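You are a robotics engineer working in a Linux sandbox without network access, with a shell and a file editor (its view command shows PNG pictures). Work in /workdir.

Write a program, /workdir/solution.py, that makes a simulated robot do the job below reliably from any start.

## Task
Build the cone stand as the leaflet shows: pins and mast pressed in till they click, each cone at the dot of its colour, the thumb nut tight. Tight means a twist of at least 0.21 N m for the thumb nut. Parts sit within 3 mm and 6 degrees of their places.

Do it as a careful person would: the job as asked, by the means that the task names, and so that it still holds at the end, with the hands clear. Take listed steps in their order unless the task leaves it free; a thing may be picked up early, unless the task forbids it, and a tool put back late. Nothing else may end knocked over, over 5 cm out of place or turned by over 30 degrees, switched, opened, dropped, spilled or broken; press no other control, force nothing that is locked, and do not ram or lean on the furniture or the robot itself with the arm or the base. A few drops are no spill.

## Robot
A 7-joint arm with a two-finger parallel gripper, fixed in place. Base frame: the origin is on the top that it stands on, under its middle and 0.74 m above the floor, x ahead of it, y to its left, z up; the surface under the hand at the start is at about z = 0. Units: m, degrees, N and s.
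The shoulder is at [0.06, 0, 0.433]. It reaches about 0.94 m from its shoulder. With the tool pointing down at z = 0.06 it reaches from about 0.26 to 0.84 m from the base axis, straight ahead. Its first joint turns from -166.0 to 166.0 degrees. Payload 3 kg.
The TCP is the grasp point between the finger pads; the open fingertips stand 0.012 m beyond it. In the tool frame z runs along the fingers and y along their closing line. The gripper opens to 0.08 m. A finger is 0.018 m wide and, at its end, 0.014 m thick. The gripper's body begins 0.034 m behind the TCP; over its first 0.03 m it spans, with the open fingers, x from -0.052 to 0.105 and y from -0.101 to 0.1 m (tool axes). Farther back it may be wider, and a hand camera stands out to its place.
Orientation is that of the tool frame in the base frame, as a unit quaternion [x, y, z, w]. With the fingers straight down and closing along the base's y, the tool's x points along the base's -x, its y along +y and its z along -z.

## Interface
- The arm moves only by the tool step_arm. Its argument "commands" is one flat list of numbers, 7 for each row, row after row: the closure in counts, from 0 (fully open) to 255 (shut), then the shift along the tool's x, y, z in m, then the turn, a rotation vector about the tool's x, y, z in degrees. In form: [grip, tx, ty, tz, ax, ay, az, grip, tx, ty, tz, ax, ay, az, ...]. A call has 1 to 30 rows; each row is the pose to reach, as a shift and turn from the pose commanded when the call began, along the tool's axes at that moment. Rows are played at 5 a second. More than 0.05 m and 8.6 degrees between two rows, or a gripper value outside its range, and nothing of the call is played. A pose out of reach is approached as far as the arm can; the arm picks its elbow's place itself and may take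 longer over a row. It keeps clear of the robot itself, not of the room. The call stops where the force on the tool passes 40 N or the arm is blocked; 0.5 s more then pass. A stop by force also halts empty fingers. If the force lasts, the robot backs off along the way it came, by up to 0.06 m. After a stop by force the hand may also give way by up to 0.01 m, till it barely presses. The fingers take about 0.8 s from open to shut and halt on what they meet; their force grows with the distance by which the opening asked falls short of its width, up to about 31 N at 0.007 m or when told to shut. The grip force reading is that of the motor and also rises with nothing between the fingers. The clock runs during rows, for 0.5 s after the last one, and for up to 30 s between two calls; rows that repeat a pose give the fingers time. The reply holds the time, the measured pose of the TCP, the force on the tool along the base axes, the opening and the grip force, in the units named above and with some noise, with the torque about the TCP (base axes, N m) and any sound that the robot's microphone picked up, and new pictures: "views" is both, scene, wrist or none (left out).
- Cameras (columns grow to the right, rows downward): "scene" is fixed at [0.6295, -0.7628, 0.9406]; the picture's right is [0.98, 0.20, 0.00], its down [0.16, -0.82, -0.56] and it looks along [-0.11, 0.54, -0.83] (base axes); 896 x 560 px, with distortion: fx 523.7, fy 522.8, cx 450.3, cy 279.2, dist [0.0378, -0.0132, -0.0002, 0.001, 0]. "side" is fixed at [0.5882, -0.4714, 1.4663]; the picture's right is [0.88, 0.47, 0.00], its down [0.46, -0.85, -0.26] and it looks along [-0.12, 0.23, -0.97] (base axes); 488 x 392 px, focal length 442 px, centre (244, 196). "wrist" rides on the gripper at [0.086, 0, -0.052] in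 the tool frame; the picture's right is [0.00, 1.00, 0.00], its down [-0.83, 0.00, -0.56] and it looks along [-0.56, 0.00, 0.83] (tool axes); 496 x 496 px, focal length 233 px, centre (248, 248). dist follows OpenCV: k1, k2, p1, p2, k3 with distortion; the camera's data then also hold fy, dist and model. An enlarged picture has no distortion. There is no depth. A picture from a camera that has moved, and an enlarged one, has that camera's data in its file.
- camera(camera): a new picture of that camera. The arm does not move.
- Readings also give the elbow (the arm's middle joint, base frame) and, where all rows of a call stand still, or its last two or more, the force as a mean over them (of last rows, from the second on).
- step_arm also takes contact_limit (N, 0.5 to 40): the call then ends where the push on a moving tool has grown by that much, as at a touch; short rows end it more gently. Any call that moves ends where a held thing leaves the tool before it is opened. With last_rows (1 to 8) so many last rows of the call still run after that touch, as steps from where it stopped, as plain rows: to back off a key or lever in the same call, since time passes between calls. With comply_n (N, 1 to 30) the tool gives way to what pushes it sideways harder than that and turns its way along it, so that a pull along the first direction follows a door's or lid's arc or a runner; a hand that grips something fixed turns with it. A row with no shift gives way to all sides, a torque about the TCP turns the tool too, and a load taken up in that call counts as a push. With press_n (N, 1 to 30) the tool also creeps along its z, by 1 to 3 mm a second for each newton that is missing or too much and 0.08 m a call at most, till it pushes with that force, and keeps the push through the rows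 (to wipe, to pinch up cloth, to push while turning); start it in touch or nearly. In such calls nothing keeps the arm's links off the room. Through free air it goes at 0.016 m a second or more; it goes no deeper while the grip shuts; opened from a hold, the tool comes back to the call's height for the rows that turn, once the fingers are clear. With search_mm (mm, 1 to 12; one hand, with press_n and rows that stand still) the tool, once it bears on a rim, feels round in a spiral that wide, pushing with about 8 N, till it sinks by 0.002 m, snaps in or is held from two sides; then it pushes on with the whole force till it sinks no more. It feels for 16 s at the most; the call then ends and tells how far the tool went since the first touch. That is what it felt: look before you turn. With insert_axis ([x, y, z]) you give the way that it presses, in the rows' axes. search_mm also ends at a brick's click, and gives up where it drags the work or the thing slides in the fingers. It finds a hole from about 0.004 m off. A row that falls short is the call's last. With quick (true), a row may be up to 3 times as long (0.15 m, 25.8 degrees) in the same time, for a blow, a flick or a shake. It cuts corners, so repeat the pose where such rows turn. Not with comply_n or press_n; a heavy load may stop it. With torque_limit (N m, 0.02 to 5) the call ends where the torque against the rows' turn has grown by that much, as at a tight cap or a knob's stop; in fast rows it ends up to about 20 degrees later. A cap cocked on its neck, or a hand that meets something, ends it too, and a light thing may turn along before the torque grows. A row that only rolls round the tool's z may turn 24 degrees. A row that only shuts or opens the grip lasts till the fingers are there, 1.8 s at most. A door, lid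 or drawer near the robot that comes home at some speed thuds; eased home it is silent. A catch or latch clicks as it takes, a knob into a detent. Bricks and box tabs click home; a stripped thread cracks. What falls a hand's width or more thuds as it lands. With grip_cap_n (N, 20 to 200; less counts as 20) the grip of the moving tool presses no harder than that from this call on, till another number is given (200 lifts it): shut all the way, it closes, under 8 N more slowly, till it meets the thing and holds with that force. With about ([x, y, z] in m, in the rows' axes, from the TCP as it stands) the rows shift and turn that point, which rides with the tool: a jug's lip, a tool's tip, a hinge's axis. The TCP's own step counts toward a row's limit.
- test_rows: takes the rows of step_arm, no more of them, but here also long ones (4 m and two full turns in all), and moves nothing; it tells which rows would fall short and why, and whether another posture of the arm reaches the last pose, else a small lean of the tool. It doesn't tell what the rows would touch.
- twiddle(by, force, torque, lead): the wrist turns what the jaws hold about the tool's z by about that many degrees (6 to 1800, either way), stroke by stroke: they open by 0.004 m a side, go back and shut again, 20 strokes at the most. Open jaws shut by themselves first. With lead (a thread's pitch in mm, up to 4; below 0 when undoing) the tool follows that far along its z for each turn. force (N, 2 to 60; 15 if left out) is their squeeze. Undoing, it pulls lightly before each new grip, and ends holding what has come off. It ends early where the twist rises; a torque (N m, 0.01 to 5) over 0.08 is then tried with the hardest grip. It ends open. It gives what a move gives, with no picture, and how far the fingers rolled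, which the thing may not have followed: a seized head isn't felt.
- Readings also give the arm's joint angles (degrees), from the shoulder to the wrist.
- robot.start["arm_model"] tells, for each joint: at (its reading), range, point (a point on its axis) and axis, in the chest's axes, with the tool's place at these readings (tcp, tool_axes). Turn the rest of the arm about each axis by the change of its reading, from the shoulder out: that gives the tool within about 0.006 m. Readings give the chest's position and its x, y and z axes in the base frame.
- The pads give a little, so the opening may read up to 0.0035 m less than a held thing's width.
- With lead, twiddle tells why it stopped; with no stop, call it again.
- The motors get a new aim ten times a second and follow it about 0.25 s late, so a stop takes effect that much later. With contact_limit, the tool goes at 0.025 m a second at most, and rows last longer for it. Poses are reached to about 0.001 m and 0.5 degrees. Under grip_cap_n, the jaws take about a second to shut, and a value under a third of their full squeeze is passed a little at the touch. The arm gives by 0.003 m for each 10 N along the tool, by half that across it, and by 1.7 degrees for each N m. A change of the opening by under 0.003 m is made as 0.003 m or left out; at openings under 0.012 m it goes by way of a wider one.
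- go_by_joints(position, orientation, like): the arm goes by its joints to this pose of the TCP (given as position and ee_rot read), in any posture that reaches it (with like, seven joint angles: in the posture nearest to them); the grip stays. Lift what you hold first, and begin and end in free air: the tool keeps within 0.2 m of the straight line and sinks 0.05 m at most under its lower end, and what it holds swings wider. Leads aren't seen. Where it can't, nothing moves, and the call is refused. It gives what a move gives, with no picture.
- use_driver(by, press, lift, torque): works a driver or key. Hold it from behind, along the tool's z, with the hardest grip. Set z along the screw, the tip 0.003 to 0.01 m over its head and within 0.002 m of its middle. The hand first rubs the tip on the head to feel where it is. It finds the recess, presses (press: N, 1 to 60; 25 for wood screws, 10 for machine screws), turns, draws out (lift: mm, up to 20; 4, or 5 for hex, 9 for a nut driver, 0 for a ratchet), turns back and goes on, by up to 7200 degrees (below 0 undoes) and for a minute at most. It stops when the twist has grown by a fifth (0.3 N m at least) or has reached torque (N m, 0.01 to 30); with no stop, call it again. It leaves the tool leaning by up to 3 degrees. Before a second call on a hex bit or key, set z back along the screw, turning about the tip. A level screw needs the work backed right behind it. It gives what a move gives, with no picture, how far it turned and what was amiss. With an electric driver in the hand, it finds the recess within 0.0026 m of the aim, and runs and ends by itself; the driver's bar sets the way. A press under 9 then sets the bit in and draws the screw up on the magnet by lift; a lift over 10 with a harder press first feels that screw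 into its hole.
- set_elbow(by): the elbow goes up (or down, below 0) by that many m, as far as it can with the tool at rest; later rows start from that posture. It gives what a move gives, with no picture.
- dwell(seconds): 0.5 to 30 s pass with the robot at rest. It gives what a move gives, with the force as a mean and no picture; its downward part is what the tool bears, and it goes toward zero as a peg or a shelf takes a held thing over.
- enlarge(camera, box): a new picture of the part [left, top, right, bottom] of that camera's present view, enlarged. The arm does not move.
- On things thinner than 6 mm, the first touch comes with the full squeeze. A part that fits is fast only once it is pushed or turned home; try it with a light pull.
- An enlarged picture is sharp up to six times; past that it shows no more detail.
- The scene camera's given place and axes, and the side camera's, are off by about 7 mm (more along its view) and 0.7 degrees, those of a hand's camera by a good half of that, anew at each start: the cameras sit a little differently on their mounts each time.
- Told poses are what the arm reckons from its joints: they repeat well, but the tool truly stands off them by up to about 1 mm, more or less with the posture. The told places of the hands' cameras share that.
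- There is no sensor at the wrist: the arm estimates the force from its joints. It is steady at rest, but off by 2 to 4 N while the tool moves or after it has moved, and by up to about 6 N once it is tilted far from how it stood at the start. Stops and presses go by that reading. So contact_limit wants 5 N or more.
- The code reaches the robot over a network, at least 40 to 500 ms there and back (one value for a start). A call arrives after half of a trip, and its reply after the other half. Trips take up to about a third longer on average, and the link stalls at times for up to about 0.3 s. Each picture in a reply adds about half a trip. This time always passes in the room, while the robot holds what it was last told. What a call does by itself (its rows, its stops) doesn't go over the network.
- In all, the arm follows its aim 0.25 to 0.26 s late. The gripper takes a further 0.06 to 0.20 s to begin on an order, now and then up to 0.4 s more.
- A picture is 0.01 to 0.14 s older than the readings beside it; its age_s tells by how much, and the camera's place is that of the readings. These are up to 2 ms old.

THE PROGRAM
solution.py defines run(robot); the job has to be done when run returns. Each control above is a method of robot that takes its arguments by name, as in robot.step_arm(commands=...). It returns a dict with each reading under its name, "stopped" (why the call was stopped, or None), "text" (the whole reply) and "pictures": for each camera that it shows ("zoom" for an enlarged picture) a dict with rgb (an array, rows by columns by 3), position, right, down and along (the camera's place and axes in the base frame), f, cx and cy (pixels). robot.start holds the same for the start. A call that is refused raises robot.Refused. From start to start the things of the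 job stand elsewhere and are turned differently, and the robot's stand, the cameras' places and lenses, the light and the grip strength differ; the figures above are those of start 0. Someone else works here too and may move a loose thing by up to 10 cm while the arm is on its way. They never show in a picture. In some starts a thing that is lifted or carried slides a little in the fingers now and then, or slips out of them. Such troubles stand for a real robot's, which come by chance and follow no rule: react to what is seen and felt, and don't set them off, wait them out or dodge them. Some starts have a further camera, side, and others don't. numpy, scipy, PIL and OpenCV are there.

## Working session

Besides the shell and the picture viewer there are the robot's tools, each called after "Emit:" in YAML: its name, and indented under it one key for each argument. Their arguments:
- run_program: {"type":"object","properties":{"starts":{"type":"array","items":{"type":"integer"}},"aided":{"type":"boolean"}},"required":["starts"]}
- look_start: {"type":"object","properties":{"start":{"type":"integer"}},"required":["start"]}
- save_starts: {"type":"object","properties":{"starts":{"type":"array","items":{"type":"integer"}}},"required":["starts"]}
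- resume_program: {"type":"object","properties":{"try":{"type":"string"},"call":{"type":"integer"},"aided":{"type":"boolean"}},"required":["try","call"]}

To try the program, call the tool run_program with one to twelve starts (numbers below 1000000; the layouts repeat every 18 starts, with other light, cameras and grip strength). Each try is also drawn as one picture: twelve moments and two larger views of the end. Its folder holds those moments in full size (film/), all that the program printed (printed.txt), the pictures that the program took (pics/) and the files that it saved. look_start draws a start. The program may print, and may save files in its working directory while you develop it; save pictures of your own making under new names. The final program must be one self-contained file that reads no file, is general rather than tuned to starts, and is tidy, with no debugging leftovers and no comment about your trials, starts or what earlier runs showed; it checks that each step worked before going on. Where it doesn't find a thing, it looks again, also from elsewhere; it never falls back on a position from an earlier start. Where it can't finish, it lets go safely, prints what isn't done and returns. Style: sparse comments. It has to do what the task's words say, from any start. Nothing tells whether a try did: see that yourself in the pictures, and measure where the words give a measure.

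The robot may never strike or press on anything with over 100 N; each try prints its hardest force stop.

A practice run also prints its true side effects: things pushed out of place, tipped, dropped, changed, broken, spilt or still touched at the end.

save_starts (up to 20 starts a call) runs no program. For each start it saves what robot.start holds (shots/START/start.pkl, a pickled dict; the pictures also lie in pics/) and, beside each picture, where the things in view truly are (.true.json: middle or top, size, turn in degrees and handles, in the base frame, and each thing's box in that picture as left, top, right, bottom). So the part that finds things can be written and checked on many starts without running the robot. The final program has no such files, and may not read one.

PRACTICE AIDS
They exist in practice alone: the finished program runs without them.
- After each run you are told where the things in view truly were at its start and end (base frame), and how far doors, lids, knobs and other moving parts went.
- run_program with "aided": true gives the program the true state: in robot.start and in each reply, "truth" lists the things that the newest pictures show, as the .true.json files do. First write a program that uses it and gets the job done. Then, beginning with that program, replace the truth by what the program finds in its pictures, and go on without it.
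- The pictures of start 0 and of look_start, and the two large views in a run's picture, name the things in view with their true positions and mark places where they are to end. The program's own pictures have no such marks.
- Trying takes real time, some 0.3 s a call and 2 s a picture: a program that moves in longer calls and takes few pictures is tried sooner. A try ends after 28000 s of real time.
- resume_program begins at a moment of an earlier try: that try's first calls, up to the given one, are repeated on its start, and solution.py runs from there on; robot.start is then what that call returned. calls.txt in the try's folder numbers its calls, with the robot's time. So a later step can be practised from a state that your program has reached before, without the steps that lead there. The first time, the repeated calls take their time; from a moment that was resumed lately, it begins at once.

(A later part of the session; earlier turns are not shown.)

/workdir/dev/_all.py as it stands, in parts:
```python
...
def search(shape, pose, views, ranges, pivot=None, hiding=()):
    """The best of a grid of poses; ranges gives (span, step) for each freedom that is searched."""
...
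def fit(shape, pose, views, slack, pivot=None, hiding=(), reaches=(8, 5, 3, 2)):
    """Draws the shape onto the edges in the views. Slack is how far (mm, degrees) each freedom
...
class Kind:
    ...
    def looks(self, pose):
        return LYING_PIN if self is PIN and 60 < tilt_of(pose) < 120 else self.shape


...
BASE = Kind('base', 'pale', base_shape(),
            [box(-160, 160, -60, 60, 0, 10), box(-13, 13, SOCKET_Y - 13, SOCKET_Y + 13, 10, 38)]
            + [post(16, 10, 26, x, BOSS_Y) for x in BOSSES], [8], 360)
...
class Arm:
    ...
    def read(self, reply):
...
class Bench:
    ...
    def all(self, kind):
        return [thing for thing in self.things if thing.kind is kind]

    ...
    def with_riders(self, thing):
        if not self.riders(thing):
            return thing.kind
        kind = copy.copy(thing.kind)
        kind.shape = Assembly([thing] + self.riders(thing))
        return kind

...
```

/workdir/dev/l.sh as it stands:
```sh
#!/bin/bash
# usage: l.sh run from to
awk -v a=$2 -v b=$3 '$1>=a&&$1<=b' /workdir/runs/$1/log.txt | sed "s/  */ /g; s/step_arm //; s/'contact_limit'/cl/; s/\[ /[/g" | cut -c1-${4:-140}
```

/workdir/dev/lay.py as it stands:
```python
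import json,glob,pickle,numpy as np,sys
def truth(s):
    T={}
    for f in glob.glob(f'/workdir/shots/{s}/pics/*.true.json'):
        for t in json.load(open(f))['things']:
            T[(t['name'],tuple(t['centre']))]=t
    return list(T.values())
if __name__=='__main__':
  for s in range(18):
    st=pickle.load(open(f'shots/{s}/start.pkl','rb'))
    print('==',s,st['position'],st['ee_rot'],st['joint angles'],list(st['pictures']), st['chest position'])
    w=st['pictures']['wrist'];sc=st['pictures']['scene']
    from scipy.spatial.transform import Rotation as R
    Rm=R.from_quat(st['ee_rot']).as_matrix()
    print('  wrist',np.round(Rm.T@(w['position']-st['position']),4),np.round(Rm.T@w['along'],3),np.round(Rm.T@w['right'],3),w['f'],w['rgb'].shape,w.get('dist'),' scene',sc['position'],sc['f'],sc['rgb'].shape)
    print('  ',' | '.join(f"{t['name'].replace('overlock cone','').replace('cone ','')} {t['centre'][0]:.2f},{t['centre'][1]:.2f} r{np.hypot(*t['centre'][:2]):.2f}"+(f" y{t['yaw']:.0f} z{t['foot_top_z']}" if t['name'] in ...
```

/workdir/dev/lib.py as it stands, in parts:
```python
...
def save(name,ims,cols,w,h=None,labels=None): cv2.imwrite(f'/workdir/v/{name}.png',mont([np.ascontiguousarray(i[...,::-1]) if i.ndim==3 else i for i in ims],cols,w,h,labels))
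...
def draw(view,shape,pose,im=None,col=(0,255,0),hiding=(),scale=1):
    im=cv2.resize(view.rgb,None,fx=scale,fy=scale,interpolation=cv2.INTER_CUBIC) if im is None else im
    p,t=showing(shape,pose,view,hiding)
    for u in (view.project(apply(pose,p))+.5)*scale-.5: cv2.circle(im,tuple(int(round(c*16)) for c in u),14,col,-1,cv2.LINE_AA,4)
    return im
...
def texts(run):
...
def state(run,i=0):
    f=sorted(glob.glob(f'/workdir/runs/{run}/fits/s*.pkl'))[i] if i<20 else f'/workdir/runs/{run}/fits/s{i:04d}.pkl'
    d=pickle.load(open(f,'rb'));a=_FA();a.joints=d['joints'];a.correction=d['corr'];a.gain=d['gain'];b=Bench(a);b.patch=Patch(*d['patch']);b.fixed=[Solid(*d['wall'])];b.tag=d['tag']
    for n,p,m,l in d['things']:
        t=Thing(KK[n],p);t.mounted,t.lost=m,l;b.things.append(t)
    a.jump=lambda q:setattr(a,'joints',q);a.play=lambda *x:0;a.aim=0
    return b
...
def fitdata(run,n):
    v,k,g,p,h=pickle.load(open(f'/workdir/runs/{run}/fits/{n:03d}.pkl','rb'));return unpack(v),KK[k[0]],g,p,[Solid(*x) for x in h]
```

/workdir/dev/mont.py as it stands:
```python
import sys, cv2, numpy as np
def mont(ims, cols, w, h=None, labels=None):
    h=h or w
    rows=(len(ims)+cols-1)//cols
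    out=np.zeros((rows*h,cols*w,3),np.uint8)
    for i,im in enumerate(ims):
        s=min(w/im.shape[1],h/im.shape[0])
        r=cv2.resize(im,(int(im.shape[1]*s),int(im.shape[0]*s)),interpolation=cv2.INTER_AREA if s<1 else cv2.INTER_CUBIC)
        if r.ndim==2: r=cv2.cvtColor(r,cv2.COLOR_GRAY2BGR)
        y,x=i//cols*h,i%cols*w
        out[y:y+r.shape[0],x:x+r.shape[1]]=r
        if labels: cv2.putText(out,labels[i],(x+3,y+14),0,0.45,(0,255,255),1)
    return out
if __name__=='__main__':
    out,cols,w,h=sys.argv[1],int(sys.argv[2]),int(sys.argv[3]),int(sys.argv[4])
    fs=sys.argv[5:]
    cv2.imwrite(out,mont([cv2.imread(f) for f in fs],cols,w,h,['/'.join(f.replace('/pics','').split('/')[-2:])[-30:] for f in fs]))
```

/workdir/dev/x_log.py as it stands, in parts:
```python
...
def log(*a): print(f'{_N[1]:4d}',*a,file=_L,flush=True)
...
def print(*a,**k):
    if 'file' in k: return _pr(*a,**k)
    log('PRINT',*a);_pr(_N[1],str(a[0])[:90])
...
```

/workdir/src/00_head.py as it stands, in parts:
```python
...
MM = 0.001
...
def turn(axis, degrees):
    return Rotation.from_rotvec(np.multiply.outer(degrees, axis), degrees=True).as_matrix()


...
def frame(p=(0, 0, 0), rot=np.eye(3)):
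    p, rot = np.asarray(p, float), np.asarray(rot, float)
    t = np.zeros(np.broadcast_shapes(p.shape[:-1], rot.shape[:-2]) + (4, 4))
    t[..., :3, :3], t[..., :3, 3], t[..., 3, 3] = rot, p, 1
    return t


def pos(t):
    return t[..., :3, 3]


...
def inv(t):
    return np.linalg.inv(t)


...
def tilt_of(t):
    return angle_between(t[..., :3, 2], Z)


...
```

Emit:
run_program:
  starts: [108,127,148,168,187,207]
  aided: true

```text
start 108: the program ran to its end; ended at 892 s after 576 calls; force stops 0; side effects: none; picture: runs/016_start108/film.png
truly, at the start (base frame, m): cone stand base middle [0.5, -0.174, 0.019], turned -44.0 degrees; cone seat middle [0.279, -0.028, 0.014], turned -78.0 degrees; yellow overlock cone middle [0.626, -0.557, 0.055], turned 34.0 degrees; cone seat middle [0.18, 0.202, 0.014], turned -174.0 degrees; green overlock cone middle [0.536, -0.428, 0.055], turned -159.0 degrees; cone seat middle [0.432, 0.24, 0.014], turned 64.0 degrees; red overlock cone middle [0.789, -0.464, 0.055], turned -37.0 degrees; cone seat middle [0.526, -0.019, 0.014], turned 66.0 degrees; blue overlock cone middle [0.62, -0.37, 0.055], turned -144.0 degrees; thread guide middle [0.384, -0.244, 0.01], turned -40.0 degrees; thick washer middle [0.377, -0.422, 0.004], turned -84.0 degrees; spool pin middle [0.279, 0.124, 0.055], turned -45.0 degrees; spool pin middle [0.308, 0.096, 0.055], turned -45.0 degrees; spool pin middle [0.336, 0.067, 0.055], turned -45.0 degrees; spool pin middle [0.364, 0.039, 0.055], turned -45.0 degrees; square mast middle [0.396, 0.007, 0.115], turned -45.0 degrees
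truly, at the end (base frame, m): cone stand base middle [0.5, -0.174, 0.019], turned -44.0 degrees; cone seat middle [0.286, -0.069, 0.016], turned 131.0 degrees; yellow overlock cone middle [0.626, -0.557, 0.055], turned 34.0 degrees; cone seat middle [0.408, -0.101, 0.04], turned -32.0 degrees; green overlock cone middle [0.536, -0.428, 0.055], turned -159.0 degrees; cone seat middle [0.432, 0.24, 0.014], turned 64.0 degrees; red overlock cone middle [0.789, -0.464, 0.055], turned -37.0 degrees; cone seat middle [0.526, -0.019, 0.014], turned 66.0 degrees; blue overlock cone middle [0.62, -0.37, 0.055], turned -144.0 degrees; thread guide middle [0.384, -0.244, 0.01], turned -40.0 degrees; thick washer middle [0.377, -0.422, 0.004], turned -84.0 degrees; spool pin middle [0.408, -0.101, 0.06], turned 28.0 degrees; spool pin middle [0.463, -0.155, 0.06], turned 56.0 degrees; spool pin middle [0.519, -0.21, 0.06], turned 84.0 degrees; spool pin middle [0.575, -0.264, 0.06], turned -158.0 degrees; square mast middle [0.395, 0.007, 0.115], turned -45.0 degrees
90 pin: test drop
174 pin: it is not in its place
265 pin: test drop
304 pin: it is no longer where it was
510 seat: test drop
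542 seat: no grip fits
546 seat: no grip fits
550 seat: no grip fits
554 seat: no grip fits
558 seat: no grip fits
562 seat: no grip fits
566 seat: no grip fits
570 seat: no grip fits
571 Not finished: the seat could not be fitted. Still to be fitted: seat, seat, seat, yellow c

start 127: the program ran to its end; ended at 1339 s after 846 calls; force stops 0; side effects: none; picture: runs/016_start127/film.png
truly, at the start (base frame, m): cone stand base middle [0.509, 0.335, 0.019], turned 13.0 degrees; cone seat middle [0.197, 0.172, 0.014], turned 19.0 degrees; yellow overlock cone middle [0.801, 0.227, 0.055], turned 2.0 degrees; cone seat middle [0.318, 0.598, 0.014], turned 153.0 degrees; green overlock cone middle [0.677, 0.144, 0.055], turned 71.0 degrees; cone seat middle [-0.01, 0.38, 0.014], turned -42.0 degrees; red overlock cone middle [0.816, 0.346, 0.055], turned 142.0 degrees; cone seat middle [0.258, 0.277, 0.014], turned -49.0 degrees; blue overlock cone middle [0.729, 0.365, 0.055], turned -169.0 degrees; thread guide middle [0.425, 0.125, 0.01], turned -29.0 degrees; thick washer middle [0.757, 0.167, 0.004], turned 44.0 degrees; spool pin middle [0.129, 0.391, 0.055], turned -2.0 degrees; spool pin middle [0.169, 0.39, 0.055], turned -2.0 degrees; spool pin middle [0.209, 0.389, 0.055], turned -2.0 degrees; spool pin middle [0.249, 0.387, 0.055], turned -2.0 degrees; square mast middle [0.294, 0.386, 0.115], turned -2.0 degrees
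truly, at the end (base frame, m): cone stand base middle [0.509, 0.335, 0.019], turned 13.0 degrees; cone seat middle [0.398, 0.297, 0.04], turned -95.0 degrees; yellow overlock cone middle [0.398, 0.296, 0.085], turned -32.0 degrees; cone seat middle [0.626, 0.35, 0.04], turned 52.0 degrees; green overlock cone middle [0.474, 0.315, 0.085], turned 129.0 degrees; cone seat middle [0.474, 0.314, 0.04], turned 163.0 degrees; red overlock cone middle [0.55, 0.332, 0.085], turned -40.0 degrees; cone seat middle [0.55, 0.332, 0.04], turned -66.0 degrees; blue overlock cone middle [0.626, 0.351, 0.085], turned 38.0 degrees; thread guide middle [0.506, 0.351, 0.2], turned 13.0 degrees; thick washer middle [0.5, 0.375, 0.214], turned 64.0 degrees; spool pin middle [0.398, 0.297, 0.06], turned 4.0 degrees; spool pin middle [0.474, 0.314, 0.06], turned 60.0 degrees; spool pin middle [0.55, 0.332, 0.06], turned -24.0 degrees; spool pin middle [0.626, 0.35, 0.06], turned -92.0 degrees; square mast middle [0.5, 0.374, 0.12], turned -167.0 degrees
262 seat: lifting it was stopped: stopped in row 4: the held thing left the tool; the commande
297 seat: it is no longer where it was
421 yellow cone: test drop
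573 mast: test drop
678 washer: test drop

start 148: the program ran to its end; ended at 1944 s after 1253 calls; force stops 0; side effects: none; picture: runs/016_start148/film.png
truly, at the start (base frame, m): cone stand base middle [0.479, 0.24, 0.019], turned -9.0 degrees; cone seat middle [0.222, 0.202, 0.014], turned -81.0 degrees; yellow overlock cone middle [0.83, 0.156, 0.055], turned 59.0 degrees; cone seat middle [0.418, -0.063, 0.014], turned 127.0 degrees; green overlock cone middle [0.727, -0.014, 0.055], turned 69.0 degrees; cone seat middle [0.225, 0.38, 0.014], turned 38.0 degrees; red overlock cone middle [0.84, 0.289, 0.055], turned -22.0 degrees; cone seat middle [0.19, 0.493, 0.014], turned 1.0 degrees; blue overlock cone middle [0.709, 0.255, 0.055], turned -141.0 degrees; thread guide middle [0.404, 0.097, 0.01], turned 3.0 degrees; thick washer middle [0.572, 0.052, 0.004], turned 127.0 degrees; spool pin middle [0.06, 0.285, 0.055], turned 0.0 degrees; spool pin middle [0.1, 0.285, 0.055], turned 0.0 degrees; spool pin middle [0.14, 0.285, 0.055], turned 0.0 degrees; spool pin middle [0.18, 0.285, 0.055], turned 0.0 degrees; square mast middle [0.225, 0.285, 0.115], turned 0.0 degrees
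truly, at the end (base frame, m): cone stand base middle [0.479, 0.24, 0.019], turned -9.0 degrees; cone seat middle [0.361, 0.246, 0.04], turned 53.0 degrees; yellow overlock cone middle [0.361, 0.246, 0.085], turned 65.0 degrees; cone seat middle [0.515, 0.222, 0.04], turned -11.0 degrees; green overlock cone middle [0.439, 0.234, 0.085], turned -159.0 degrees; cone seat middle [0.592, 0.21, 0.04], turned -90.0 degrees; red overlock cone middle [0.515, 0.222, 0.085], turned 164.0 degrees; cone seat middle [0.438, 0.234, 0.04], turned 60.0 degrees; blue overlock cone middle [0.592, 0.21, 0.085], turned -131.0 degrees; thread guide middle [0.482, 0.256, 0.2], turned -9.0 degrees; thick washer middle [0.485, 0.279, 0.214], turned -174.0 degrees; spool pin middle [0.361, 0.246, 0.06], turned -113.0 degrees; spool pin middle [0.438, 0.234, 0.06], turned 38.0 degrees; spool pin middle [0.515, 0.222, 0.06], turned -89.0 degrees; spool pin middle [0.592, 0.21, 0.06], turned -143.0 degrees; square mast middle [0.485, 0.28, 0.12], turned -99.0 degrees
151 pin: test drop
325 seat: lifting it was stopped: stopped in row 8: the held thing left the tool; the commande
458 green cone: test drop
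687 thread guide: test drop
854 thread guide: it does not stay still
980 thread guide: it does not stay still
1106 thread guide: it does not stay still
1190 thumb nut: test drop
1222 thumb nut: no grip fits
1226 thumb nut: no grip fits
1230 thumb nut: no grip fits
1234 thumb nut: no grip fits
1238 thumb nut: no grip fits
1242 thumb nut: no grip fits
1246 thumb nut: no grip fits
1250 thumb nut: no grip fits
1251 Not finished: the thumb nut could not be fitted. Still to be fitted: thumb nut.

start 168: the program ran to its end; ended at 346 s after 272 calls; force stops 0; side effects: none; picture: runs/016_start168/film.png
truly, at the start (base frame, m): cone stand base middle [0.628, 0.005, 0.019], turned -160.0 degrees; cone seat middle [0.262, -0.062, 0.014], turned 145.0 degrees; yellow overlock cone middle [0.738, -0.488, 0.055], turned 65.0 degrees; cone seat middle [0.529, 0.176, 0.014], turned -44.0 degrees; green overlock cone middle [0.535, -0.457, 0.055], turned -155.0 degrees; cone seat middle [0.374, 0.344, 0.014], turned -92.0 degrees; red overlock cone middle [0.805, -0.437, 0.055], turned -62.0 degrees; cone seat middle [0.449, 0.207, 0.014], turned -53.0 degrees; blue overlock cone middle [0.795, -0.32, 0.055], turned 113.0 degrees; thread guide middle [0.449, -0.271, 0.01], turned 44.0 degrees; thick washer middle [0.39, -0.149, 0.004], turned 132.0 degrees; spool pin middle [0.244, 0.145, 0.055], turned -22.0 degrees; spool pin middle [0.281, 0.13, 0.055], turned -22.0 degrees; spool pin middle [0.318, 0.115, 0.055], turned -22.0 degrees; spool pin middle [0.355, 0.1, 0.055], turned -22.0 degrees; square mast middle [0.397, 0.083, 0.115], turned -22.0 degrees
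truly, at the end (base frame, m): cone stand base middle [0.628, 0.005, 0.019], turned -160.0 degrees; cone seat middle [0.262, -0.062, 0.014], turned 145.0 degrees; yellow overlock cone middle [0.738, -0.488, 0.055], turned 65.0 degrees; cone seat middle [0.529, 0.176, 0.014], turned -44.0 degrees; green overlock cone middle [0.535, -0.457, 0.055], turned -155.0 degrees; cone seat middle [0.374, 0.344, 0.014], turned -92.0 degrees; red overlock cone middle [0.805, -0.437, 0.055], turned -62.0 degrees; cone seat middle [0.464, 0.217, 0.014], turned -52.0 degrees; blue overlock cone middle [0.795, -0.32, 0.055], turned 113.0 degrees; thread guide middle [0.449, -0.271, 0.01], turned 44.0 degrees; thick washer middle [0.39, -0.149, 0.004], turned 132.0 degrees; spool pin middle [0.734, 0.055, 0.06], turned 71.0 degrees; spool pin middle [0.661, 0.029, 0.06], turned 7.0 degrees; spool pin middle [0.587, 0.003, 0.06], turned 49.0 degrees; spool pin middle [0.421, 0.145, 0.004], turned 109.0 degrees; square mast middle [0.397, 0.082, 0.115], turned -22.0 degrees
198 pin: test drop
232 pin: no grip fits
237 pin: no grip fits
242 pin: no grip fits
247 pin: no grip fits
252 pin: no grip fits
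257 pin: no grip fits
262 pin: no grip fits
267 pin: no grip fits
268 Not finished: the pin could not be fitted. Still to be fitted: pin, seat, seat, seat, seat

start 187: the program ran to its end; ended at 1460 s after 783 calls; force stops 0; side effects: none; picture: runs/016_start187/film.png
truly, at the start (base frame, m): cone stand base middle [0.569, -0.127, 0.019], turned -44.0 degrees; cone seat middle [0.217, 0.042, 0.014], turned -9.0 degrees; yellow overlock cone middle [0.626, -0.51, 0.055], turned -22.0 degrees; cone seat middle [0.234, -0.22, 0.014], turned -115.0 degrees; green overlock cone middle [0.707, -0.436, 0.055], turned -173.0 degrees; cone seat middle [0.292, -0.051, 0.014], turned -146.0 degrees; red overlock cone middle [0.843, -0.361, 0.055], turned -173.0 degrees; cone seat middle [0.321, -0.16, 0.014], turned -94.0 degrees; blue overlock cone middle [0.615, -0.35, 0.055], turned -64.0 degrees; thread guide middle [0.366, -0.318, 0.01], turned -111.0 degrees; thick washer middle [0.482, -0.428, 0.004], turned -51.0 degrees; spool pin middle [0.334, 0.218, 0.055], turned -69.0 degrees; spool pin middle [0.348, 0.181, 0.055], turned -69.0 degrees; spool pin middle [0.362, 0.143, 0.055], turned -69.0 degrees; spool pin middle [0.376, 0.106, 0.055], turned -69.0 degrees; square mast middle [0.392, 0.064, 0.115], turned -69.0 degrees
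truly, at the end (base frame, m): cone stand base middle [0.569, -0.127, 0.019], turned -44.0 degrees; cone seat middle [0.476, -0.055, 0.04], turned 7.0 degrees; yellow overlock cone middle [0.477, -0.055, 0.085], turned -6.0 degrees; cone seat middle [0.645, -0.218, 0.04], turned -61.0 degrees; green overlock cone middle [0.533, -0.109, 0.085], turned 173.0 degrees; cone seat middle [0.589, -0.163, 0.04], turned 108.0 degrees; red overlock cone middle [0.588, -0.163, 0.085], turned 23.0 degrees; cone seat middle [0.533, -0.109, 0.04], turned 104.0 degrees; blue overlock cone middle [0.645, -0.218, 0.085], turned 103.0 degrees; thread guide middle [0.58, -0.116, 0.2], turned -44.0 degrees; thick washer middle [0.597, -0.099, 0.214], turned 91.0 degrees; spool pin middle [0.476, -0.055, 0.06], turned 157.0 degrees; spool pin middle [0.532, -0.109, 0.06], turned -115.0 degrees; spool pin middle [0.588, -0.163, 0.06], turned -81.0 degrees; spool pin middle [0.644, -0.217, 0.06], turned 151.0 degrees; square mast middle [0.596, -0.099, 0.12], turned -134.0 degrees
124 pin: test drop
298 seat: lifting it was stopped: stopped in row 6: the held thing left the tool; the commande
369 seat: test drop
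588 blue cone: test drop

start 207: the program ran to its end; ended at 478 s after 347 calls; force stops 0; side effects: none; picture: runs/016_start207/film.png
truly, at the start (base frame, m): cone stand base middle [0.524, -0.171, 0.019], turned 135.0 degrees; cone seat middle [0.301, -0.291, 0.014], turned -150.0 degrees; yellow overlock cone middle [0.651, -0.534, 0.055], turned 27.0 degrees; cone seat middle [0.156, -0.31, 0.014], turned 35.0 degrees; green overlock cone middle [0.617, -0.395, 0.055], turned 36.0 degrees; cone seat middle [0.241, 0.057, 0.014], turned -49.0 degrees; red overlock cone middle [0.765, -0.413, 0.055], turned 97.0 degrees; cone seat middle [0.237, -0.083, 0.014], turned -159.0 degrees; blue overlock cone middle [0.69, -0.32, 0.055], turned 175.0 degrees; thread guide middle [0.372, -0.236, 0.01], turned -45.0 degrees; thick washer middle [0.588, -0.007, 0.004], turned 84.0 degrees; spool pin middle [0.238, 0.21, 0.055], turned -46.0 degrees; spool pin middle [0.266, 0.181, 0.055], turned -46.0 degrees; spool pin middle [0.294, 0.152, 0.055], turned -46.0 degrees; spool pin middle [0.321, 0.124, 0.055], turned -46.0 degrees; square mast middle [0.353, 0.091, 0.115], turned -46.0 degrees
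truly, at the end (base frame, m): cone stand base middle [0.524, -0.171, 0.019], turned 135.0 degrees; cone seat middle [0.301, -0.291, 0.014], turned -150.0 degrees; yellow overlock cone middle [0.651, -0.534, 0.055], turned 27.0 degrees; cone seat middle [0.156, -0.31, 0.014], turned 35.0 degrees; green overlock cone middle [0.617, -0.395, 0.055], turned 36.0 degrees; cone seat middle [0.241, 0.057, 0.014], turned -49.0 degrees; red overlock cone middle [0.765, -0.413, 0.055], turned 97.0 degrees; cone seat middle [0.237, -0.083, 0.014], turned -159.0 degrees; blue overlock cone middle [0.69, -0.32, 0.055], turned 175.0 degrees; thread guide middle [0.372, -0.236, 0.01], turned -45.0 degrees; thick washer middle [0.588, -0.007, 0.004], turned 84.0 degrees; spool pin middle [0.615, -0.244, 0.06], turned -95.0 degrees; spool pin middle [0.56, -0.189, 0.06], turned -105.0 degrees; spool pin middle [0.531, -0.111, 0.022], turned 68.0 degrees; spool pin middle [0.321, 0.124, 0.055], turned -46.0 degrees; square mast middle [0.353, 0.091, 0.115], turned -46.0 degrees
158 pin: the arm was stopped on its way: the held thing left the tool; the commanded pose is n
232 pin: it does not go down
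284 pin: it is not in its place
324 pin: no grip fits
328 pin: no grip fits
332 pin: no grip fits
336 pin: no grip fits
340 pin: no grip fits
344 pin: no grip fits
345 Not finished: the pin could not be fitted. Still to be fitted: pin, pin, seat, seat, seat,
```

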